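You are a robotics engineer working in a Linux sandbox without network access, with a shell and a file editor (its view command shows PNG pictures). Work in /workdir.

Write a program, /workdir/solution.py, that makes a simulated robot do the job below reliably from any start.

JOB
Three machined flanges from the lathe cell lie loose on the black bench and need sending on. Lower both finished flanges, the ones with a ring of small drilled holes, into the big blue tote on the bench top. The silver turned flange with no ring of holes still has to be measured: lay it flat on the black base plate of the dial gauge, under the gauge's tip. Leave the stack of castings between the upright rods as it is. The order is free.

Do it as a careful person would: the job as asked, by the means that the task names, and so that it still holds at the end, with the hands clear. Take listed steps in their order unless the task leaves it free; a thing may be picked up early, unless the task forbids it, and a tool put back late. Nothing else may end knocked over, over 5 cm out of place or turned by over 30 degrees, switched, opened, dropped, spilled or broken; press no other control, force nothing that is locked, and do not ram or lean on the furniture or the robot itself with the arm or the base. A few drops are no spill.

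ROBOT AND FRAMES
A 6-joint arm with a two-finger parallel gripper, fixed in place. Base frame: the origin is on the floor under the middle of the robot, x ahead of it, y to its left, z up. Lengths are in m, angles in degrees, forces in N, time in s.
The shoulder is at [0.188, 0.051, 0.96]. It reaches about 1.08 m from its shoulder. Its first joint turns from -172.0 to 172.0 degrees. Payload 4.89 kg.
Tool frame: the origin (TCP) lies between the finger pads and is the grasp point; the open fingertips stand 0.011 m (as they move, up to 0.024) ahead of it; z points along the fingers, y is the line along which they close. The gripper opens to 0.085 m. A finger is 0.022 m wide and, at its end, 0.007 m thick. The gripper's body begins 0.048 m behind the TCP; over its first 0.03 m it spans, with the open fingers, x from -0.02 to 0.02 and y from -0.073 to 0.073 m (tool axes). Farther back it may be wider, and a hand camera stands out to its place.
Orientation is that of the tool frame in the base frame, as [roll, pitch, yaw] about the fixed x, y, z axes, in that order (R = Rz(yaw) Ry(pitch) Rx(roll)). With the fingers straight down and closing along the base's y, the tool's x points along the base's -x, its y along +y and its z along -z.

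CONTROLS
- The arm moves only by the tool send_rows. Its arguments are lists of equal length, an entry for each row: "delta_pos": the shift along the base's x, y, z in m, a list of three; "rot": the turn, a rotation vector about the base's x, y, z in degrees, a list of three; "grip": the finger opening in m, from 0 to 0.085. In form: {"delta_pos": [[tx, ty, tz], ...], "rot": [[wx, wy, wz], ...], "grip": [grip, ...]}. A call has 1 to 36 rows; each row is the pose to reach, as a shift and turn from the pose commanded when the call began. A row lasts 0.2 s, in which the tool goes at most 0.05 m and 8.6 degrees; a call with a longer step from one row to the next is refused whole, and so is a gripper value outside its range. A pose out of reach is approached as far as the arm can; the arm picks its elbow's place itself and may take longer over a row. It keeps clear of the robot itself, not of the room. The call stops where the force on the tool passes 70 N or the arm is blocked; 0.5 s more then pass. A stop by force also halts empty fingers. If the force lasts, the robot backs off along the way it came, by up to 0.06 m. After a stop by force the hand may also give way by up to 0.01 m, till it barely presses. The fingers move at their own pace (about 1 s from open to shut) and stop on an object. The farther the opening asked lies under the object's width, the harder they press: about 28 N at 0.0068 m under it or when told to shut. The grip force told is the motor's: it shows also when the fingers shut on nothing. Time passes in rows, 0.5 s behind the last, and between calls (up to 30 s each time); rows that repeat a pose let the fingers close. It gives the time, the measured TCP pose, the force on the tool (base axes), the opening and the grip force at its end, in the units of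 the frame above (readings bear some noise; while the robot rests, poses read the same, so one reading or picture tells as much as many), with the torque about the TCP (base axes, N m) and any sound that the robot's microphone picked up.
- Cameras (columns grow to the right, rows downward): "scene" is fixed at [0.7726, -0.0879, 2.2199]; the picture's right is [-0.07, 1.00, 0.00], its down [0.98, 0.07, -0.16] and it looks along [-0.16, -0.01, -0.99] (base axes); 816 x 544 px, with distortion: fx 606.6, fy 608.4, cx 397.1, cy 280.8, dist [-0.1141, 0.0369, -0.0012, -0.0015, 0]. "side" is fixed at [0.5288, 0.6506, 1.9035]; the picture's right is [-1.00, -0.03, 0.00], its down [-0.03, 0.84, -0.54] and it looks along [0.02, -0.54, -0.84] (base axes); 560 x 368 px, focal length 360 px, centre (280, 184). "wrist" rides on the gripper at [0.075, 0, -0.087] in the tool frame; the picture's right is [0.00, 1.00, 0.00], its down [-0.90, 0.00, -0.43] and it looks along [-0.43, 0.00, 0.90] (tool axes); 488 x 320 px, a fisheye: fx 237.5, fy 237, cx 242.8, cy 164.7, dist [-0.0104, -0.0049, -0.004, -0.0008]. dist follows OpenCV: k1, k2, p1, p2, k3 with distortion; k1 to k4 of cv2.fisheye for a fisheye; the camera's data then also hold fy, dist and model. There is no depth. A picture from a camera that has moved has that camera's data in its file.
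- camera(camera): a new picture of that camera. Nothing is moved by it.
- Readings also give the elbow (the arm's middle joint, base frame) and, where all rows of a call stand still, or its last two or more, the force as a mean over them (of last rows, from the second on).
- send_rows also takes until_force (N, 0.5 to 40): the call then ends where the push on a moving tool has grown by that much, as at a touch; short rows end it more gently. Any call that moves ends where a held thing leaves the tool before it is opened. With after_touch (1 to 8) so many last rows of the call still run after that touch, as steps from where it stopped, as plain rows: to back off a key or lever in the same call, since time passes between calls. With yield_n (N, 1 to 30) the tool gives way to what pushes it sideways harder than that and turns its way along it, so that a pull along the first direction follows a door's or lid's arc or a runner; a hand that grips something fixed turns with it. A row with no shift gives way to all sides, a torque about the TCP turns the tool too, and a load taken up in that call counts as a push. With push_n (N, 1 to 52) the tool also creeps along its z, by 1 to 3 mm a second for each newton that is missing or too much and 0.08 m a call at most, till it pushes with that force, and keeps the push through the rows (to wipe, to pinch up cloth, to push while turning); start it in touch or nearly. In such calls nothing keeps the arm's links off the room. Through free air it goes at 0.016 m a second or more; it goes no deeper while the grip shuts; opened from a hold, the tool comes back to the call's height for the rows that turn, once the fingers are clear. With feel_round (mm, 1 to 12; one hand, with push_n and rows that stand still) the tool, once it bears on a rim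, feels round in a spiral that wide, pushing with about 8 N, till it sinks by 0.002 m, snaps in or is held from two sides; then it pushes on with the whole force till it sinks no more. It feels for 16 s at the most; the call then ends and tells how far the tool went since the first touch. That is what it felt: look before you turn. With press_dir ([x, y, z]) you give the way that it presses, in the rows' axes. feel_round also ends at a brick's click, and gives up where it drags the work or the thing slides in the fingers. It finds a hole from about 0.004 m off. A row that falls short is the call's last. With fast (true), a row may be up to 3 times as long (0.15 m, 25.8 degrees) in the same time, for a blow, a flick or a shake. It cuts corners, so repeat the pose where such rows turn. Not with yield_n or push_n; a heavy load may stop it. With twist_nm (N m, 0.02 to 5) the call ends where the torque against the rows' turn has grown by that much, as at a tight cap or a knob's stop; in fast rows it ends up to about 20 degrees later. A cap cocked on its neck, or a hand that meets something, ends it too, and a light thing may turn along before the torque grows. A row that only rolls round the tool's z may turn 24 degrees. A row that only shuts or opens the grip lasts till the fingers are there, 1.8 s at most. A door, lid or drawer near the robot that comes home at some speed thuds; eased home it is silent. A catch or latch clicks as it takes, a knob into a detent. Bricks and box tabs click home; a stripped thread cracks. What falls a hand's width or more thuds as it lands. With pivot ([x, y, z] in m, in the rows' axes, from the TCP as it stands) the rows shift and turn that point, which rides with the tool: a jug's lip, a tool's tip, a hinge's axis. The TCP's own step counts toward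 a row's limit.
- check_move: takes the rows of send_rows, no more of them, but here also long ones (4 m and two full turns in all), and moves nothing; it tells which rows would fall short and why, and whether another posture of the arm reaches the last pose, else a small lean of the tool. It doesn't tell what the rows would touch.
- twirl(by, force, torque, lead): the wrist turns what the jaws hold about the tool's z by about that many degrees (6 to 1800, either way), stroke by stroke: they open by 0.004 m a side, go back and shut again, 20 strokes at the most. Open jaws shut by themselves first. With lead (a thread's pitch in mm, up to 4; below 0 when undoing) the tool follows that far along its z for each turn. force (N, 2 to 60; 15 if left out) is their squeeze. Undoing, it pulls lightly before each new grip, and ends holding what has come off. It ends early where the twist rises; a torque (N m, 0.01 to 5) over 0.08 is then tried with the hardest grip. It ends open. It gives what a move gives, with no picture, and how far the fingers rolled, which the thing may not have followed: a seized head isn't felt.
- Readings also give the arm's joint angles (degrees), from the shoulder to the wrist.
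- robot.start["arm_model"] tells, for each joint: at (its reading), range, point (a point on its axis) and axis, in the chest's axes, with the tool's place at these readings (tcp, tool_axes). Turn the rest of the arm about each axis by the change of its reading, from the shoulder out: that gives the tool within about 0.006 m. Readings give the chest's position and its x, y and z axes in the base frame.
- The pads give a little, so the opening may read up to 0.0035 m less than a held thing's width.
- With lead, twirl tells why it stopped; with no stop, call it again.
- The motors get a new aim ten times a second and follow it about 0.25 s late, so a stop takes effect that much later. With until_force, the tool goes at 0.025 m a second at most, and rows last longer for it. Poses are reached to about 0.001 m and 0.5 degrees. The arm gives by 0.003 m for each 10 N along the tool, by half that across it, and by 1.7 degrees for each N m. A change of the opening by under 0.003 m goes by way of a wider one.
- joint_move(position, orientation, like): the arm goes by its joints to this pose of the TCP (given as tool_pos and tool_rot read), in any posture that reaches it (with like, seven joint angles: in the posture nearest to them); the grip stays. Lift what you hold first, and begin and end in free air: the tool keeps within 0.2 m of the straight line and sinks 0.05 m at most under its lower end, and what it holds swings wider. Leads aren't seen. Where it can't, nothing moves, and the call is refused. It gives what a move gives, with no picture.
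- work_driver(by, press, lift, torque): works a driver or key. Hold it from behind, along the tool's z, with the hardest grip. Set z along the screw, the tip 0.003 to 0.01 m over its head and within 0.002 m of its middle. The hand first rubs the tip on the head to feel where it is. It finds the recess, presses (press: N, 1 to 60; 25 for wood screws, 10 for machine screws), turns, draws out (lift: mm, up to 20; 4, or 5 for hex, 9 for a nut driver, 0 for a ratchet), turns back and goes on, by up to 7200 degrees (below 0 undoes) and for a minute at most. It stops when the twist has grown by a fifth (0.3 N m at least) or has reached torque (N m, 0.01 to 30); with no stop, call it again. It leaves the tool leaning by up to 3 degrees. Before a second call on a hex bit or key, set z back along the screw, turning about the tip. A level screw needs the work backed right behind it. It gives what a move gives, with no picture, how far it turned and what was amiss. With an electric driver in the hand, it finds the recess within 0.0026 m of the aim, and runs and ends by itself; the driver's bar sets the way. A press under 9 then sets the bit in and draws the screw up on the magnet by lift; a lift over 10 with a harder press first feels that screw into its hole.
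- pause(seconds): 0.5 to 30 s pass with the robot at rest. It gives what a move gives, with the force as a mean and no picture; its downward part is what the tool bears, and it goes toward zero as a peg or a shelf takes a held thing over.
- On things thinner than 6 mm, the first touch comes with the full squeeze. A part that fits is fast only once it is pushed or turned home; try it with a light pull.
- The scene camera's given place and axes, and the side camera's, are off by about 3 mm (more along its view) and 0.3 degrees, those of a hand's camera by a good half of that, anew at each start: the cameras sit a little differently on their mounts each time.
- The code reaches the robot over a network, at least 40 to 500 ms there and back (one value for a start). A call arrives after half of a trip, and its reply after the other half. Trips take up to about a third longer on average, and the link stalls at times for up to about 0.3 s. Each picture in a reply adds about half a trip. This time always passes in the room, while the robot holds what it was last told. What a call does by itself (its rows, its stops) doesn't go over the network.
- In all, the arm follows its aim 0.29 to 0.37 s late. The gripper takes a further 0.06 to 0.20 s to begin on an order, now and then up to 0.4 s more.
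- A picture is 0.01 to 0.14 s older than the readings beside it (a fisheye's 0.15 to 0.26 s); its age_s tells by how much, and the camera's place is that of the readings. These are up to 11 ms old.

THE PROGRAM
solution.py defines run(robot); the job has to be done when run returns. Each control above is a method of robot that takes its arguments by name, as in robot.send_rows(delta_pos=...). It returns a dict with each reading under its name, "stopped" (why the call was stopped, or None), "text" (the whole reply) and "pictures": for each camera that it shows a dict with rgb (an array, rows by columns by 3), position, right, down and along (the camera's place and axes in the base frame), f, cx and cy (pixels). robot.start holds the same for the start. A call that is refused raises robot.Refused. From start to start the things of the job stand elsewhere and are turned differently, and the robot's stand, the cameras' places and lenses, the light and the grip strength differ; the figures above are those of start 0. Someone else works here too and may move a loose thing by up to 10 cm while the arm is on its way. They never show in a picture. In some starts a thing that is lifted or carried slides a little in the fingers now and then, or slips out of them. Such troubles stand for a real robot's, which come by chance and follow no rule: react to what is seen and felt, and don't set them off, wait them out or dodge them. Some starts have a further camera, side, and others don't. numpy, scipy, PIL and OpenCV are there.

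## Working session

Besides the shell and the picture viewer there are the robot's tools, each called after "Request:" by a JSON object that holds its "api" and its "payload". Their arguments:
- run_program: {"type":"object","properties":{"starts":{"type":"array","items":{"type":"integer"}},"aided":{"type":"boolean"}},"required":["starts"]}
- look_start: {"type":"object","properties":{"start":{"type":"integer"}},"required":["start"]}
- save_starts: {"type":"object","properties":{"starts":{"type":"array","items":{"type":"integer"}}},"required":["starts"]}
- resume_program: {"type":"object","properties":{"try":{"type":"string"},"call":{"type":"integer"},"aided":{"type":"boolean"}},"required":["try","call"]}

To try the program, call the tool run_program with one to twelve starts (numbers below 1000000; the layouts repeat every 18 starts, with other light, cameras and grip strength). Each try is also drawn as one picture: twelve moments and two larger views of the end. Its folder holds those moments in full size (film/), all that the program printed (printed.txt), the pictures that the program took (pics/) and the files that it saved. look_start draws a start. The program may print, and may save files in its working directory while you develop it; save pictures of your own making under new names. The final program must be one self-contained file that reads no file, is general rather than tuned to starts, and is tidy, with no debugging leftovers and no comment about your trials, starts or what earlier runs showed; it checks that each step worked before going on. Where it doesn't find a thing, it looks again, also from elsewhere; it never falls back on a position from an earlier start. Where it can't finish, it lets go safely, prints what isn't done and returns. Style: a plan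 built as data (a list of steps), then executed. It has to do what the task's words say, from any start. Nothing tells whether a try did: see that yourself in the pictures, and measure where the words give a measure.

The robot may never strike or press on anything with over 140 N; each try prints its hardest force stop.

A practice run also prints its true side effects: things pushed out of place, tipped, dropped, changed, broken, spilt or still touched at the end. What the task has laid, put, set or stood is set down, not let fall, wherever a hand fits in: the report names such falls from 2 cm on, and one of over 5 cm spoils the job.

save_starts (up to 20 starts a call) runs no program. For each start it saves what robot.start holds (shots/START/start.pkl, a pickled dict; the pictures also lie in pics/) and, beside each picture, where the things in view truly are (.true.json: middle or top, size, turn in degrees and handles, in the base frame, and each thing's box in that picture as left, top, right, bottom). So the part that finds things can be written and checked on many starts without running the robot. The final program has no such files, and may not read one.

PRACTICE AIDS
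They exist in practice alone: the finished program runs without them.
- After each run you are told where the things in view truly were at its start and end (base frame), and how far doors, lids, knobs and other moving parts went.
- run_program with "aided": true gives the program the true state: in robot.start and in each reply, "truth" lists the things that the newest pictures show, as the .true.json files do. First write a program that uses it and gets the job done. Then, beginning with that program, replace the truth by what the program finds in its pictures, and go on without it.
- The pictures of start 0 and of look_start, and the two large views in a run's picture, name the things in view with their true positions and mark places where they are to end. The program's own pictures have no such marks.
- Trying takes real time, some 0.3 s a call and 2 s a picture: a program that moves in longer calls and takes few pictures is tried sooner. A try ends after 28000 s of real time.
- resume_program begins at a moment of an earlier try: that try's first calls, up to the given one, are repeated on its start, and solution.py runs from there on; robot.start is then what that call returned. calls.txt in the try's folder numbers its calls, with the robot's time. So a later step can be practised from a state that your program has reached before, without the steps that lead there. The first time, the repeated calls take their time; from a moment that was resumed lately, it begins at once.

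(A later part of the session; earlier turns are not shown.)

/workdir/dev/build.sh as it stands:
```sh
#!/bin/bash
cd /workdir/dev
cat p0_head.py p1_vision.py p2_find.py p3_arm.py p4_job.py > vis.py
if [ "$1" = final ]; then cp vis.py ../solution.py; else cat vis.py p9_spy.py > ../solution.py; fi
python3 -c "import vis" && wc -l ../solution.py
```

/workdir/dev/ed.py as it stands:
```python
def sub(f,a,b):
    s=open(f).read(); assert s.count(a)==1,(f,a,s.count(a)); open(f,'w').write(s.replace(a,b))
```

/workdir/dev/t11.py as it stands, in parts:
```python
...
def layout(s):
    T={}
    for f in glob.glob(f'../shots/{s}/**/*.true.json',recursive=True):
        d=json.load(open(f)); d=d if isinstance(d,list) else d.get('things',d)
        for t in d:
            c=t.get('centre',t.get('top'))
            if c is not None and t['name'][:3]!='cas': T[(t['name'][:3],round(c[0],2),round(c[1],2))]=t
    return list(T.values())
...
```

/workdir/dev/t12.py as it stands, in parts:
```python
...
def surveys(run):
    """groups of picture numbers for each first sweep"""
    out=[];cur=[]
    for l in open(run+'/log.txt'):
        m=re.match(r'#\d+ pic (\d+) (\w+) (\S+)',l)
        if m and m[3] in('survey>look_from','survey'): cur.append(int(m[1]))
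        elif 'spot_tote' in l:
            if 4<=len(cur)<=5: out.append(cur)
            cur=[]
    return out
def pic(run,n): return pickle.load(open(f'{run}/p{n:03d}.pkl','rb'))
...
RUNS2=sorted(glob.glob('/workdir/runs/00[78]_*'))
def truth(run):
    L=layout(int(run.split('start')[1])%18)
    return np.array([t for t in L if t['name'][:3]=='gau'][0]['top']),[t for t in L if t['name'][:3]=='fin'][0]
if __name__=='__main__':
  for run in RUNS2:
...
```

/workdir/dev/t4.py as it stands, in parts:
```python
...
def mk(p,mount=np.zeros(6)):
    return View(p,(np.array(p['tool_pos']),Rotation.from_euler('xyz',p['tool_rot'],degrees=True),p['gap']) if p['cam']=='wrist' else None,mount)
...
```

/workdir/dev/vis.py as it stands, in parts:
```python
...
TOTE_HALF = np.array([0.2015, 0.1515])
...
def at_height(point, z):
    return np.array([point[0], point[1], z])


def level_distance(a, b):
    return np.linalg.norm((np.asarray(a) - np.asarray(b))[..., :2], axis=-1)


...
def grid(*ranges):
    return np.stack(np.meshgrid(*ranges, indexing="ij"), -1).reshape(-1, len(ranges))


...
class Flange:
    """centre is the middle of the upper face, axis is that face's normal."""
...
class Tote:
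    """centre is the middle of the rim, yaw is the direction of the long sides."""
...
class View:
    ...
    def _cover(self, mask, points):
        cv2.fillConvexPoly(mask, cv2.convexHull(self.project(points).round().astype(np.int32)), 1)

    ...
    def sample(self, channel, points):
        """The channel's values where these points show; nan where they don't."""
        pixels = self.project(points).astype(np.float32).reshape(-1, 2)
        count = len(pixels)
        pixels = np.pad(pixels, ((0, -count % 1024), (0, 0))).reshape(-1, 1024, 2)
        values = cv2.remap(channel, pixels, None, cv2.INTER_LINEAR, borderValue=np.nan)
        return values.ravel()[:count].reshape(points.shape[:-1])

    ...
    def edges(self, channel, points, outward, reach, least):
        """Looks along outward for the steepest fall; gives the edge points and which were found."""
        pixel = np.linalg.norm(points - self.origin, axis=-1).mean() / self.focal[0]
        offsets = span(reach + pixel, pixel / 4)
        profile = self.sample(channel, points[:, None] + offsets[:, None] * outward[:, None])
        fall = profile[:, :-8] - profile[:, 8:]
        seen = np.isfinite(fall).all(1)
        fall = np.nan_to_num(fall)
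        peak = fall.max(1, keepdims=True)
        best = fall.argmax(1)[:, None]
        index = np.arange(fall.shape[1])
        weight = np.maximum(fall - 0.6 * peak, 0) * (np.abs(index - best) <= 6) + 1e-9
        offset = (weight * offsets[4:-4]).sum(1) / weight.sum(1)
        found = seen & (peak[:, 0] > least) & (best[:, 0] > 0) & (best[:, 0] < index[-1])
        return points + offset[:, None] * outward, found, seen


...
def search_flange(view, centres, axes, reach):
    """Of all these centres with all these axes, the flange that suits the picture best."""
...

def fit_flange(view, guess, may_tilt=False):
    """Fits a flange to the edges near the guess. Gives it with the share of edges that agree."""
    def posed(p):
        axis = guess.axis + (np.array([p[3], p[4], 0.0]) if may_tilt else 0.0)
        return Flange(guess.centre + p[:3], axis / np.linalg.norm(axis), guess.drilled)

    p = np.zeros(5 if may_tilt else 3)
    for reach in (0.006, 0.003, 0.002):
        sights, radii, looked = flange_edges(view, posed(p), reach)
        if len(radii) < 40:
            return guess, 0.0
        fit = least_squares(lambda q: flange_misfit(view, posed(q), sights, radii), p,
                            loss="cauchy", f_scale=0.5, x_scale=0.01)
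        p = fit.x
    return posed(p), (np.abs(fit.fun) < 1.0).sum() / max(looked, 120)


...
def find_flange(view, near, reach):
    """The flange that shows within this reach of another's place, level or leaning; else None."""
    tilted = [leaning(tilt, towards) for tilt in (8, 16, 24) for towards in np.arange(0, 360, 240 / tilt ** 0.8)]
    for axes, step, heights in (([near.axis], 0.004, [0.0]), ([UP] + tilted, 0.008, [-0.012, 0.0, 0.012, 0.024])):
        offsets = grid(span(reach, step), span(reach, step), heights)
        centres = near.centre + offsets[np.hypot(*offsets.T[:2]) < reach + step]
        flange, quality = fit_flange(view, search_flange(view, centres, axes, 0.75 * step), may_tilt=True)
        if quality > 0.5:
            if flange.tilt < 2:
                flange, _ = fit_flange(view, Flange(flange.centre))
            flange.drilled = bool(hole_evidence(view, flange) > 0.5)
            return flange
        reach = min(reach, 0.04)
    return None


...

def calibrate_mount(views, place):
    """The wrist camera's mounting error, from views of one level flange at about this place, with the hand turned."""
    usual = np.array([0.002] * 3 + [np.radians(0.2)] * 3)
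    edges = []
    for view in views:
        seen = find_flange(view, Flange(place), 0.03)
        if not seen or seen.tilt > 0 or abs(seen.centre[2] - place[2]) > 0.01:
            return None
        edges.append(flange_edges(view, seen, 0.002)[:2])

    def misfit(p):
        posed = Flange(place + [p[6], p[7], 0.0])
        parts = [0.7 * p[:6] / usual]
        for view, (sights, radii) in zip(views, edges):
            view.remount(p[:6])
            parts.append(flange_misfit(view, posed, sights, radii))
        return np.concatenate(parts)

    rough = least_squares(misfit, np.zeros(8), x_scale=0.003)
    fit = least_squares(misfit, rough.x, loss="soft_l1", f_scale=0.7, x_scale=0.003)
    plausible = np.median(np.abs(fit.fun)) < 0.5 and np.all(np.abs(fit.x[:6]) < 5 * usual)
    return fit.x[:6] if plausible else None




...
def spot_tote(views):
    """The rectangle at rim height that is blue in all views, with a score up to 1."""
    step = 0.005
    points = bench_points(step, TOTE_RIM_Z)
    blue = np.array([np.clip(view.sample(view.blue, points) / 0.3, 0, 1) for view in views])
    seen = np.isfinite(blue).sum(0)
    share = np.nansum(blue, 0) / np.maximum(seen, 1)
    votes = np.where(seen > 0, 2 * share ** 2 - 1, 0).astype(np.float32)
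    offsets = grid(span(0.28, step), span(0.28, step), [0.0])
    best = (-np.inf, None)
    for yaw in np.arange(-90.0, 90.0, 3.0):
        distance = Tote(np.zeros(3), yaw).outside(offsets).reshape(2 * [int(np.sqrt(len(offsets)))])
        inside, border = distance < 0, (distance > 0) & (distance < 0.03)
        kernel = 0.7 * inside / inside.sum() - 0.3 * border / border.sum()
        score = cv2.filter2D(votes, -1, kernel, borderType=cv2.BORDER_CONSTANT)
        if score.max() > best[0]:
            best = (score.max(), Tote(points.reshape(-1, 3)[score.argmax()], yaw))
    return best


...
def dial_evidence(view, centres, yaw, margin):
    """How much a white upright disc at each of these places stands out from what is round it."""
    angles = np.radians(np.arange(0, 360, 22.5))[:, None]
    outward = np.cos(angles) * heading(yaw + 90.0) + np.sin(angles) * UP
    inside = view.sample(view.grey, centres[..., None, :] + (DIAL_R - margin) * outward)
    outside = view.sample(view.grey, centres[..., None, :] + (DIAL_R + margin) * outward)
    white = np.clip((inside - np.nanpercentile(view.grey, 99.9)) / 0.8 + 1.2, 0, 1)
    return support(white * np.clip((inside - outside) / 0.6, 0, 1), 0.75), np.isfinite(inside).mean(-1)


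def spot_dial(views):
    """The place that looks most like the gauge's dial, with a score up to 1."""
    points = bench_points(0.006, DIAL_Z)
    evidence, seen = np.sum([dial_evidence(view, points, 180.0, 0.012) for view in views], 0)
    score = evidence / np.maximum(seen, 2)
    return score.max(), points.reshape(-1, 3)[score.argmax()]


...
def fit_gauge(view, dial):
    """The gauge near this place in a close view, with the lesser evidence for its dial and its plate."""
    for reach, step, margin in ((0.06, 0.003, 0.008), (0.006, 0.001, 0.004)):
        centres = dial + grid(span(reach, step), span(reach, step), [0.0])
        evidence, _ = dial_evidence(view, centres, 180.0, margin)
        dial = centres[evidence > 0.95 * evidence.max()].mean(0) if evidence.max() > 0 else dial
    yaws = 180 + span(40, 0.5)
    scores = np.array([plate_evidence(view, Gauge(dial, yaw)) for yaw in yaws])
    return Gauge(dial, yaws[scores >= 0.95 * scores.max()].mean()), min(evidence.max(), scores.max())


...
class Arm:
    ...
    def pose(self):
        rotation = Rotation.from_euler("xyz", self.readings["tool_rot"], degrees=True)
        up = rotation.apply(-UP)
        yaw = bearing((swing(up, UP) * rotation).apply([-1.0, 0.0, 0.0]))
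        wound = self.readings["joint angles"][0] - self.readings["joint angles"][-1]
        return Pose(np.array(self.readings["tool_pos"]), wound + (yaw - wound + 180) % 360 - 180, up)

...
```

```bash
cd /workdir/dev; python3 - <<'EOF'
from ed import sub
sub('p2_find.py','''    blue = np.array([np.clip(view.sample(view.blue, points) / 0.3, 0, 1) for view in views])
''','''    blue = np.array([view.sample(view.blue, points) - np.nanmedian(view.blue) for view in views])
    blue = np.clip((blue - 0.12) / 0.15, 0, 1)
''')
sub('p2_find.py','2 * share ** 2 - 1','2 * share ** 1.5 - 1')
sub('p2_find.py','0.75), np.isfinite(inside).mean(-1)','0.75)')
sub('p2_find.py','evidence, _ = dial_evidence(','evidence = dial_evidence(')
sub('p2_find.py','''def spot_dial(views):''','''def spot_dial(views, ruled_out):''')
sub('p2_find.py','''    evidence, seen = np.sum([dial_evidence(view, points, 180.0, 0.012) for view in views], 0)
    score = evidence / np.maximum(seen, 2)
''','''    evidence = np.sort([dial_evidence(view, points, 180.0, 0.012) for view in views], 0)
    score = 0.75 * evidence[-1] + 0.25 * evidence[-2]
    for place in ruled_out:
        score[level_distance(points, place) < 0.05] = 0
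''')
sub('p1_vision.py','''        flange, quality = fit_flange(view, search_flange(view, centres, axes, 0.75 * step), may_tilt=True)
        if quality > 0.5:
            if flange.tilt < 2:
                flange, _ = fit_flange(view, Flange(flange.centre))
''','''        guess = search_flange(view, centres, axes, 0.75 * step)
        flange, quality = fit_flange(view, guess, may_tilt=True)
        level, level_quality = fit_flange(view, Flange(guess.centre))
        if level_quality > quality - 0.08:
            flange, quality = level, level_quality
        if quality > 0.5:
''')
EOF
./build.sh >/dev/null
cat > t13.py <<'EOF'
from t12 import *
import vis
for run in RUNS2:
    g,T=truth(run); o=[]
    S=surveys(run)
    for s in (S[0],S[-1]):
        V=[mk(pic(run,n)) for n in s]; sc,t=spot_tote(V)
        o.append(f'{sc:.2f}({level_distance(t.centre,T["centre"])*1e3:.0f})')
        if s is S[0]:
            sd,d=spot_dial(V,[]); sf,_=spot_dial(V,[d]); o.append(f'dial {sd:.2f}({level_distance(d,g+[0.06,0,0])*1e3:.0f}) next {sf:.2f}')
    for v in V:
        m=np.zeros(v.blue.shape,np.uint8); tt=Tote(at_height(T['centre'],0),T['yaw'])
        v._cover(m,np.array([at_height(tt.centre+(k*TOTE_HALF)@tt.axes,z) for k in grid([-1.05,1.05],[-1.05,1.05]) for z in (0.85,1.035)])); v.blue[m>0]=np.nanmedian(v.blue)
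    print(run[-8:],*o,f'false {spot_tote(V)[0]:.2f}',flush=True)
EOF
python3 t13.py &
cat > t14.py <<'EOF'
from t12 import *
import vis,sys
src=open('vis.py').read()
def variant(gamma):
    ns={'__name__':'vis'}
    s=src
    if gamma: s=s.replace('''        fall = profile[:, :-8] - profile[:, 8:]
''',f'''        if channel is self.grey:
            profile = np.exp({gamma} * profile); profile = profile / profile.mean(1, keepdims=True) / {gamma}
        fall = profile[:, :-8] - profile[:, 8:]
''')
    exec(s,ns); return ns
def views(ns,p,m=None): return ns['View'](p,(np.array(p['tool_pos']),Rotation.from_euler('xyz',p['tool_rot'],degrees=True),p['gap']),m)
for gamma in (0,1,2):
    ns=variant(gamma); E={'look':[],'grip':[],'low':[]}; bad=0; TT=[]
    for run in RUNS2:
        F=[at_height(t['centre'],0.882) for t in layout(int(run.split('start')[1])%18) if t['name'][:3] in('dri','tur')]
        log=open(run+'/log.txt').read().split('SETBACK')[0]
        cal=[int(x) for x in re.findall(r'pic (\d+) wrist survey>calibrate',log)][:2]
        P=[pic(run,n) for n in cal]; place=min(F,key=lambda c:level_distance(c,P[0]['tool_pos']))
        m=ns['calibrate_mount']([views(ns,p) for p in P],place+[0.004,-0.003,0])
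        if m is None: bad+=1; continue
        for kind,pat in (('look',r'survey>find_flanges'),('grip',r'grip \n'),('low',r'grip>reach_into')):
            for n in re.findall(r'pic (\d+) wrist '+pat,log.replace("grip [(","grip \n")):
                p=pic(run,int(n)); c=min(F,key=lambda c:level_distance(c,p['tool_pos']))
                if level_distance(c,p['tool_pos'])>0.15 or (kind=='low' and p['tool_pos'][2]<0.89): continue
                v=views(ns,p,m); f,q=ns['fit_flange'](v,Flange(c))
                if q>0.6 and np.linalg.norm(f.centre-c)<0.005:
                    E[kind].append((f.centre-c)*1e3)
                    if kind=='look': TT.append(ns['fit_flange'](v,f,True)[0].tilt)
    print('gamma',gamma,'bad',bad,'tilt',np.percentile(TT,[50,90,100]).round(1))
    for k,e in E.items(): e=np.array(e); print('  ',k,len(e),'mean',e.mean(0).round(2),'sd',e.std(0).round(2),'max',np.abs(e).max(0).round(1))
EOF
python3 t14.py > t14.out; wait; cat t14.out
```

```text
7_start0 0.93(1) dial 0.97(5) next 0.69 0.55(1) false -0.07
7_start2 0.86(5) dial 0.85(4) next 0.66 0.54(5) false 0.06
7_start3 0.86(0) dial 0.99(9) next 0.63 0.51(0) false -0.02
7_start6 0.90(2) dial 0.97(4) next 0.59 0.56(2) false 0.07
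start101 0.57(7) dial 0.96(3) next 0.61 0.38(7) false 0.14
start102 0.89(4) dial 0.98(5) next 0.68 0.50(4) false 0.07
start103 0.84(5) dial 0.80(4) next 0.66 0.56(5) false 0.14
start104 0.92(7) dial 0.98(9) next 0.63 0.64(7) false 0.02
start105 0.89(4) dial 0.92(10) next 0.63 0.58(4) false 0.07
start106 0.88(8) dial 0.96(7) next 0.62 0.60(8) false 0.20
start107 0.84(2) dial 0.95(4) next 0.68 0.59(2) false 0.13
start109 0.59(6) dial 0.98(5) next 0.68 0.34(6) false 0.11
start112 0.85(6) dial 0.91(3) next 0.62 0.52(6) false 0.07
start113 0.84(1) dial 0.94(5) next 0.59 0.47(1) false 0.05
start115 0.86(9) dial 0.98(3) next 0.63 0.50(9) false -0.03
start116 0.87(5) dial 0.96(3) next 0.62 0.53(5) false 0.19
gamma 0 bad 0 tilt [0.5 1.6 3. ]
   look 48 mean [-0.77 -0.23  0.88] sd [0.51 0.7  0.54] max [2.3 1.7 2.4]
   grip 42 mean [ 0.   -0.33 -0.01] sd [0.53 0.57 0.32] max [1.2 1.6 0.8]
   low 37 mean [ 0.18 -0.13 -0.04] sd [0.76 0.68 0.46] max [1.8 1.6 1.2]
gamma 1 bad 0 tilt [0.9 1.1 1.4]
   look 48 mean [-0.66 -0.2   0.67] sd [0.49 0.66 0.5 ] max [1.7 1.7 1.9]
   grip 42 mean [-0.02 -0.22  0.52] sd [0.53 0.6  0.25] max [1.2 1.5 0.9]
   low 37 mean [ 0.06 -0.03  0.84] sd [0.76 0.62 0.26] max [1.6 1.5 1.5]
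gamma 2 bad 0 tilt [1.2 1.4 1.8]
   look 48 mean [-0.68 -0.25  0.71] sd [0.5  0.65 0.49] max [1.8 1.8 1.9]
   grip 42 mean [-0.13 -0.26  0.84] sd [0.61 0.63 0.37] max [1.4 1.6 1.4]
   low 37 mean [-0.05  0.02  1.31] sd [0.88 0.7  0.33] max [1.6 1.7 2.3]
```

```bash
cd /workdir/dev; ls; cat build.sh; wc -l p*.py; cat p0_head.py
```

```text
aided.py
base.py
build.sh
cam.py
data.py
e1.py
e2.py
e3.py
ed.py
mont.py
mounts.pkl
p0_head.py
p1_vision.py
p2_find.py
p3_arm.py
p4_job.py
p9_spy.py
t1.py
t10.py
t11.py
t12.py
t13.py
t14.out
t14.py
t2.py
t3.py
t4.py
t5.py
t6.py
t7.py
t8.py
t9.py
vis.py
#!/bin/bash
cd /workdir/dev
cat p0_head.py p1_vision.py p2_find.py p3_arm.py p4_job.py > vis.py
if [ "$1" = final ]; then cp vis.py ../solution.py; else cat vis.py p9_spy.py > ../solution.py; fi
python3 -c "import vis" && wc -l ../solution.py
  160 p0_head.py
  270 p1_vision.py
  124 p2_find.py
  222 p3_arm.py
  418 p4_job.py
   44 p9_spy.py
 1238 total
"""Sorts three flanges: the drilled ones go into the blue tote, the plain one under the dial gauge.

A flange is wider than the gripper opens, so it is held with one finger in its bore and the
other on its outer edge. Lengths are in metres and angles in degrees, in the base frame.
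"""
from contextlib import suppress
from dataclasses import dataclass, field
from functools import cached_property
from typing import Callable

import cv2
import numpy as np
from scipy.optimize import least_squares
from scipy.spatial.transform import Rotation

# Sizes of the bench and of the things on it.
BENCH_Z = 0.85
BENCH_AREA = ((0.35, 1.15), (-0.90, 0.70))      # x and y ranges that are searched
FLANGE_R, RECESS_R, BORE_R, HUB_R = 0.090, 0.056, 0.015, 0.032
FLANGE_H, DISC_H, RECESS_DEPTH = 0.032, 0.010, 0.006
HOLE_RING_R, HOLE_COUNT = 0.070, 6
TOTE_HALF = np.array([0.2015, 0.1515])
TOTE_INNER_HALF = np.array([0.188, 0.138])
TOTE_FOOT_HALF = np.array([0.189, 0.139])
TOTE_RIM_Z, TOTE_FLOOR_Z = BENCH_Z + 0.180, BENCH_Z + 0.004
PLATE_Z = BENCH_Z + 0.040
PLATE_FRONT, PLATE_BACK, PLATE_HALF_WIDTH = 0.145, -0.085, 0.110    # from the dial's face
DIAL_Z, DIAL_R = PLATE_Z + 0.129, 0.027
TIP_AHEAD = -0.010                                                  # from the dial's face
STACK_R, CASTING_PITCH, CASTING_RIM_Z = 0.130, 0.026, BENCH_Z + 0.042

UP = np.array([0.0, 0.0, 1.0])


class Setback(Exception):
    """A step did not work out; the bench has to be looked over again."""


def heading(angle):
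    """Level unit vector(s) at this angle from the x axis."""
    a = np.radians(angle)
    return np.stack([np.cos(a), np.sin(a), np.zeros_like(a)], -1)


def bearing(vector):
    return float(np.degrees(np.arctan2(vector[1], vector[0])))


def leaning(angle, towards):
    """The unit vector that leans from the vertical by this angle, towards this heading."""
    return np.cos(np.radians(angle)) * UP + np.sin(np.radians(angle)) * heading(towards)


def angle_between(a, b):
    return float(np.degrees(np.arccos(np.clip(np.dot(a, b), -1.0, 1.0))))


def at_height(point, z):
    return np.array([point[0], point[1], z])


def level_distance(a, b):
    return np.linalg.norm((np.asarray(a) - np.asarray(b))[..., :2], axis=-1)


def off_rectangle(points, centre, yaw, half):
    """Level distance from a rectangle's outline; negative inside."""
    q = np.abs((points - centre) @ heading(np.array([yaw, yaw + 90.0])).T) - half
    return np.linalg.norm(np.maximum(q, 0), axis=-1) + np.minimum(q.max(-1), 0)


def swing(start, end):
    """The least rotation that takes one unit vector to another."""
    axis = np.cross(start, end)
    size = np.linalg.norm(axis)
    return Rotation.from_rotvec(axis / max(size, 1e-12) * np.arctan2(size, np.dot(start, end)))


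def grid(*ranges):
    return np.stack(np.meshgrid(*ranges, indexing="ij"), -1).reshape(-1, len(ranges))


def span(half, step):
    n = int(round(half / step))
    return np.arange(-n, n + 1) * step


# ------------------------------------------------------------------ things

@dataclass
class Flange:
    """centre is the middle of the upper face, axis is that face's normal."""
    centre: np.ndarray
    axis: np.ndarray = field(default_factory=UP.copy)
    drilled: bool = False

    @property
    def tilt(self):
        return angle_between(self.axis, UP)

    @property
    def foot(self):
        """The middle of the hub's underside."""
        return self.centre - FLANGE_H * self.axis

    @property
    def top(self):
        return self.centre[2] + FLANGE_R * np.hypot(*self.axis[:2])

    def raised(self, height):
        return Flange(self.centre + height * UP, self.axis, self.drilled)

    def moved(self, rotation, shift):
        return Flange(rotation.apply(self.centre) + shift, rotation.apply(self.axis), self.drilled)


def lying_on(point):
    return Flange(point + FLANGE_H * UP)


@dataclass
class Tote:
    """centre is the middle of the rim, yaw is the direction of the long sides."""
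    centre: np.ndarray
    yaw: float

    @property
    def axes(self):
        return heading(np.array([self.yaw, self.yaw + 90.0]))

    def local(self, points):
        return (np.asarray(points) - self.centre) @ self.axes.T

    def outside(self, points, half=TOTE_HALF):
        return off_rectangle(points, self.centre, self.yaw, half)


@dataclass
class Gauge:
    """dial is the middle of the dial's face, yaw is the way that it faces."""
    dial: np.ndarray
    yaw: float

    def ahead(self, distance, z=PLATE_Z):
        return at_height(self.dial + distance * heading(self.yaw), z)

    @property
    def seat(self):
        """Where a flange's hub stands when the tip is on the middle of its ring."""
        return self.ahead(TIP_AHEAD + HOLE_RING_R)

    def off_plate(self, points):
        half = ((PLATE_FRONT - PLATE_BACK) / 2, PLATE_HALF_WIDTH)
        return off_rectangle(points, self.ahead((PLATE_FRONT + PLATE_BACK) / 2), self.yaw, half)

    def off_column(self, points):
        """Level distance from the dial, its holder and the post."""
        return off_rectangle(points, self.ahead(PLATE_BACK / 2), self.yaw, (-PLATE_BACK / 2, DIAL_R))
```

```bash
cd /workdir/dev; cat p1_vision.py
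```

```text
# ------------------------------------------------------------------ pictures

class View:
    """One picture with its camera model. hand is (position, rotation, gap) for the wrist camera."""

    def __init__(self, picture, hand=None, mount=None):
        self.hand = hand
        self.given = (np.array(picture["position"], float),
                      np.array([picture[k] for k in ("right", "down", "along")], float))
        self.focal = np.array([picture["f"], picture.get("fy", picture["f"])], float)
        self.middle = np.array([picture["cx"], picture["cy"]], float)
        self.fisheye = picture.get("model") == "fisheye"
        self.dist = np.array(picture.get("dist", np.zeros(5)), float)
        self.remount(np.zeros(6) if mount is None else mount)

        rgb = np.asarray(picture["rgb"], np.float32)
        smooth = cv2.GaussianBlur(rgb, (0, 0), 0.6)
        hidden = self._hidden(rgb)
        self.grey = np.where(hidden, np.nan, np.log(smooth.mean(2) + 8)).astype(np.float32)
        blue = (smooth[..., 2] - smooth[..., :2].mean(2)) / (smooth.max(2) + 10)
        self.blue = np.where(hidden, np.nan, blue).astype(np.float32)

    def remount(self, mount):
        """Corrects the given camera pose by a shift and a turn in the camera's own axes."""
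        origin, axes = self.given
        self.origin = origin + mount[:3] @ axes
        self.axes = Rotation.from_rotvec(mount[3:]).as_matrix() @ axes

    def _hidden(self, rgb):
        """Pixels outside the lens circle or behind the gripper."""
        mask = np.zeros(rgb.shape[:2], np.uint8)
        if self.fisheye:
            _, labels = cv2.connectedComponents((cv2.medianBlur(rgb.max(2), 3) < 6).astype(np.uint8))
            for corner in {labels[0, 0], labels[0, -1], labels[-1, 0], labels[-1, -1]} - {0}:
                mask[labels == corner] = 1
            mask = cv2.dilate(mask, np.ones((7, 7), np.uint8))
        if self.hand is not None:
            position, rotation, gap = self.hand
            boxes = [((-0.04, 0.04), (-0.04, 0.04), (-0.09, -0.077))]
            for s in (-1, 1):
                boxes += [((-0.013, 0.013), (s * (gap / 2 - 0.002), s * (gap / 2 + 0.012)), (-0.04, 0.014)),
                          ((-0.021, 0.021), (s * (gap / 2 - 0.002), s * (gap / 2 + 0.032)), (-0.08, -0.034)),
                          ((-0.021, 0.021), (s * 0.012, s * gap / 2), (-0.08, -0.055))]
            for box in boxes:
                self._cover(mask, rotation.apply(grid(*(np.linspace(*side, 3) for side in box))) + position)
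        return mask > 0

    def _cover(self, mask, points):
        cv2.fillConvexPoly(mask, cv2.convexHull(self.project(points).round().astype(np.int32)), 1)

    def without(self, flange):
        """Blanks out what this flange covers."""
        mask = np.zeros(self.grey.shape, np.uint8)
        self._cover(mask, ring_points(flange, FLANGE_R + 0.004, 0.0, 36)[0])
        self.grey[mask > 0] = self.blue[mask > 0] = np.nan
        return self

    def project(self, points):
        q = (points - self.origin) @ self.axes.T
        depth = np.maximum(q[..., 2], 1e-4)
        x, y = q[..., 0] / depth, q[..., 1] / depth
        r2 = x * x + y * y
        k = self.dist
        if self.fisheye:
            r = np.sqrt(r2) + 1e-12
            t = np.arctan(r)
            scale = t * np.polyval([k[3], k[2], k[1], k[0], 1], t * t) / r
            x, y = x * scale, y * scale
        else:
            scale = np.polyval([k[4], k[1], k[0], 1], np.minimum(r2, 2.0))
            x, y = (x * scale + 2 * k[2] * x * y + k[3] * (r2 + 2 * x * x),
                    y * scale + 2 * k[3] * x * y + k[2] * (r2 + 2 * y * y))
        return np.clip(np.stack([x, y], -1) * self.focal + self.middle, -1e4, 1e4)

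    def sample(self, channel, points):
        """The channel's values where these points show; nan where they don't."""
        pixels = self.project(points).astype(np.float32).reshape(-1, 2)
        count = len(pixels)
        pixels = np.pad(pixels, ((0, -count % 1024), (0, 0))).reshape(-1, 1024, 2)
        values = cv2.remap(channel, pixels, None, cv2.INTER_LINEAR, borderValue=np.nan)
        return values.ravel()[:count].reshape(points.shape[:-1])

    def contrast(self, channel, points, outward, reach, full):
        """How much higher the channel is inside these edge points than outside, from -1 to 1."""
        step = self.sample(channel, points - reach * outward) - self.sample(channel, points + reach * outward)
        return np.clip(step / full, -1, 1)

    def edges(self, channel, points, outward, reach, least):
        """Looks along outward for the steepest fall; gives the edge points and which were found."""
        pixel = np.linalg.norm(points - self.origin, axis=-1).mean() / self.focal[0]
        offsets = span(reach + pixel, pixel / 4)
        profile = self.sample(channel, points[:, None] + offsets[:, None] * outward[:, None])
        fall = profile[:, :-8] - profile[:, 8:]
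        seen = np.isfinite(fall).all(1)
        fall = np.nan_to_num(fall)
        peak = fall.max(1, keepdims=True)
        best = fall.argmax(1)[:, None]
        index = np.arange(fall.shape[1])
        weight = np.maximum(fall - 0.6 * peak, 0) * (np.abs(index - best) <= 6) + 1e-9
        offset = (weight * offsets[4:-4]).sum(1) / weight.sum(1)
        found = seen & (peak[:, 0] > least) & (best[:, 0] > 0) & (best[:, 0] < index[-1])
        return points + offset[:, None] * outward, found, seen


def support(values, least_share=0.5):
    """Mean over the last axis; what is unseen beyond this share counts as no support."""
    seen = np.isfinite(values).sum(-1)
    return np.nansum(values, -1) / np.maximum(seen, least_share * values.shape[-1])


def bench_points(step, z):
    (x0, x1), (y0, y1) = BENCH_AREA
    xs, ys = np.arange(x0, x1, step), np.arange(y0, y1, step)
    return grid(xs, ys, [z]).reshape(len(xs), len(ys), 3)


# ------------------------------------------------------------------ finding flanges

# The circles of a flange's upper face: radius, depth, and 1 if it is brighter inside.
RINGS = ((FLANGE_R, 0.0, 1), (RECESS_R, 0.0, -1))


def ring_points(flange, radius, depth, count):
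    outward = swing(UP, flange.axis).apply(heading(np.arange(count) * 360.0 / count))
    return flange.centre + radius * outward - depth * flange.axis, outward


def spot_flanges(view, z, least=0.3):
    """Level flanges at this height anywhere on the bench: a list of (score, centre)."""
    step = 0.002
    points = bench_points(step, z)
    top = cv2.GaussianBlur(view.sample(view.grey, points), (5, 5), 1.0)
    slope = np.stack(np.gradient(top))
    seen = np.isfinite(slope).all(0).astype(np.float32)
    slope = np.nan_to_num(slope / (np.hypot(*slope) + 0.02)).astype(np.float32)
    offsets = np.stack(np.meshgrid(*[span(FLANGE_R + 0.004, step)] * 2, indexing="ij"))
    distance = np.hypot(*offsets) + 1e-9
    scores = []
    for radius, _, sign in RINGS:
        ring = np.exp(-((distance - radius) / step) ** 2)
        ring /= ring.sum()
        total, share = 0, cv2.filter2D(seen, -1, ring, borderType=cv2.BORDER_CONSTANT)
        for part, offset in zip(slope, offsets):
            total -= sign * cv2.filter2D(part, -1, ring * offset / distance, borderType=cv2.BORDER_CONSTANT)
        scores.append(total / np.maximum(share, 0.65))
    score = np.min(scores, 0)
    peaks = (score > least) & (score == cv2.dilate(score, np.ones((41, 41), np.uint8)))
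    return sorted(zip(score[peaks], points[peaks]), key=lambda hit: -hit[0])


def search_flange(view, centres, axes, reach):
    """Of all these centres with all these axes, the flange that suits the picture best."""
    best = (-np.inf, None)
    for axis in axes:
        scores = []
        for radius, depth, sign in RINGS:
            points, outward = ring_points(Flange(np.zeros(3), axis), radius, depth, 36)
            scores.append(sign * support(view.contrast(view.grey, centres[:, None] + points, outward, reach, 0.2)))
        score = np.mean(scores, 0)
        if score.max() > best[0]:
            best = (score.max(), Flange(centres[score.argmax()], axis))
    return best[1]


def flange_edges(view, flange, reach):
    """Pixels on the flange's circles, the radius of each one, and the count of places looked at."""
    pixels, radii, looked = [], [], 0
    for radius, depth, sign in RINGS:
        points, outward = ring_points(flange, radius, depth, 120)
        hits, found, seen = view.edges(view.grey, points, sign * outward, reach, 0.04)
        pixels.append((hits[found] - view.origin) @ view.axes.T)
        radii.append(np.full(found.sum(), radius))
        looked += seen.sum()
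    return np.concatenate(pixels), np.concatenate(radii), looked


def flange_misfit(view, flange, sights, radii):
    """How far each line of sight passes from its circle, in pixels."""
    rays = sights @ view.axes
    length = ((flange.centre - view.origin) @ flange.axis) / (rays @ flange.axis)
    spoke = view.origin + length[:, None] * rays - flange.centre
    distance = np.linalg.norm(spoke, axis=1)
    return (distance - radii) / np.linalg.norm(sights, axis=1) * view.focal[0]


def fit_flange(view, guess, may_tilt=False):
    """Fits a flange to the edges near the guess. Gives it with the share of edges that agree."""
    def posed(p):
        axis = guess.axis + (np.array([p[3], p[4], 0.0]) if may_tilt else 0.0)
        return Flange(guess.centre + p[:3], axis / np.linalg.norm(axis), guess.drilled)

    p = np.zeros(5 if may_tilt else 3)
    for reach in (0.006, 0.003, 0.002):
        sights, radii, looked = flange_edges(view, posed(p), reach)
        if len(radii) < 40:
            return guess, 0.0
        fit = least_squares(lambda q: flange_misfit(view, posed(q), sights, radii), p,
                            loss="cauchy", f_scale=0.5, x_scale=0.01)
        p = fit.x
    return posed(p), (np.abs(fit.fun) < 1.0).sum() / max(looked, 120)


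def hole_evidence(view, flange):
    """How clearly evenly spaced spots on the ring differ from the metal round them."""
    count = 120
    points, outward = ring_points(flange, HOLE_RING_R, 0.0, count)
    along = np.cross(flange.axis, outward)
    around = [points + 0.009 * way for way in (outward, -outward, along, -along)]
    differences = []
    for channel in (view.grey, view.blue):
        step = np.array([view.sample(channel, p) for p in around]) - view.sample(channel, points)
        differences.append(np.maximum(step.min(0), (-step).min(0)))
    spots = np.clip(np.max(differences, 0) / 0.2, 0, 1)
    return support(spots.reshape(HOLE_COUNT, -1).T).max()


def find_flange(view, near, reach):
    """The flange that shows within this reach of another's place, level or leaning; else None."""
    tilted = [leaning(tilt, towards) for tilt in (8, 16, 24) for towards in np.arange(0, 360, 240 / tilt ** 0.8)]
    for axes, step, heights in (([near.axis], 0.004, [0.0]), ([UP] + tilted, 0.008, [-0.012, 0.0, 0.012, 0.024])):
        offsets = grid(span(reach, step), span(reach, step), heights)
        centres = near.centre + offsets[np.hypot(*offsets.T[:2]) < reach + step]
        guess = search_flange(view, centres, axes, 0.75 * step)
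        flange, quality = fit_flange(view, guess, may_tilt=True)
        level, level_quality = fit_flange(view, Flange(guess.centre))
        if level_quality > quality - 0.08:
            flange, quality = level, level_quality
        if quality > 0.5:
            flange.drilled = bool(hole_evidence(view, flange) > 0.5)
            return flange
        reach = min(reach, 0.04)
    return None


def find_held_flange(view, expected):
    """The flange in the fingers, which may have slid and turned there; else None."""
    flange, quality = fit_flange(view, expected, may_tilt=True)
    if quality < 0.7:
        _, rotation, _ = view.hand
        centres = expected.centre + rotation.apply(grid(span(0.016, 0.004), span(0.004, 0.004), span(0.016, 0.004)))
        turns = Rotation.from_rotvec(rotation.apply(grid(span(16, 4), span(16, 4), [0.0])), degrees=True)
        slid = fit_flange(view, search_flange(view, centres, turns.apply(expected.axis), 0.003), may_tilt=True)
        flange, quality = max((flange, quality), slid, key=lambda fit: fit[1])
    return Flange(flange.centre, flange.axis, expected.drilled) if quality > 0.4 else None


def calibrate_mount(views, place):
    """The wrist camera's mounting error, from views of one level flange at about this place, with the hand turned."""
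    usual = np.array([0.002] * 3 + [np.radians(0.2)] * 3)
    edges = []
    for view in views:
        seen = find_flange(view, Flange(place), 0.03)
        if not seen or seen.tilt > 0 or abs(seen.centre[2] - place[2]) > 0.01:
            return None
        edges.append(flange_edges(view, seen, 0.002)[:2])

    def misfit(p):
        posed = Flange(place + [p[6], p[7], 0.0])
        parts = [0.7 * p[:6] / usual]
        for view, (sights, radii) in zip(views, edges):
            view.remount(p[:6])
            parts.append(flange_misfit(view, posed, sights, radii))
        return np.concatenate(parts)

    rough = least_squares(misfit, np.zeros(8), x_scale=0.003)
    fit = least_squares(misfit, rough.x, loss="soft_l1", f_scale=0.7, x_scale=0.003)
    plausible = np.median(np.abs(fit.fun)) < 0.5 and np.all(np.abs(fit.x[:6]) < 5 * usual)
    return fit.x[:6] if plausible else None
```

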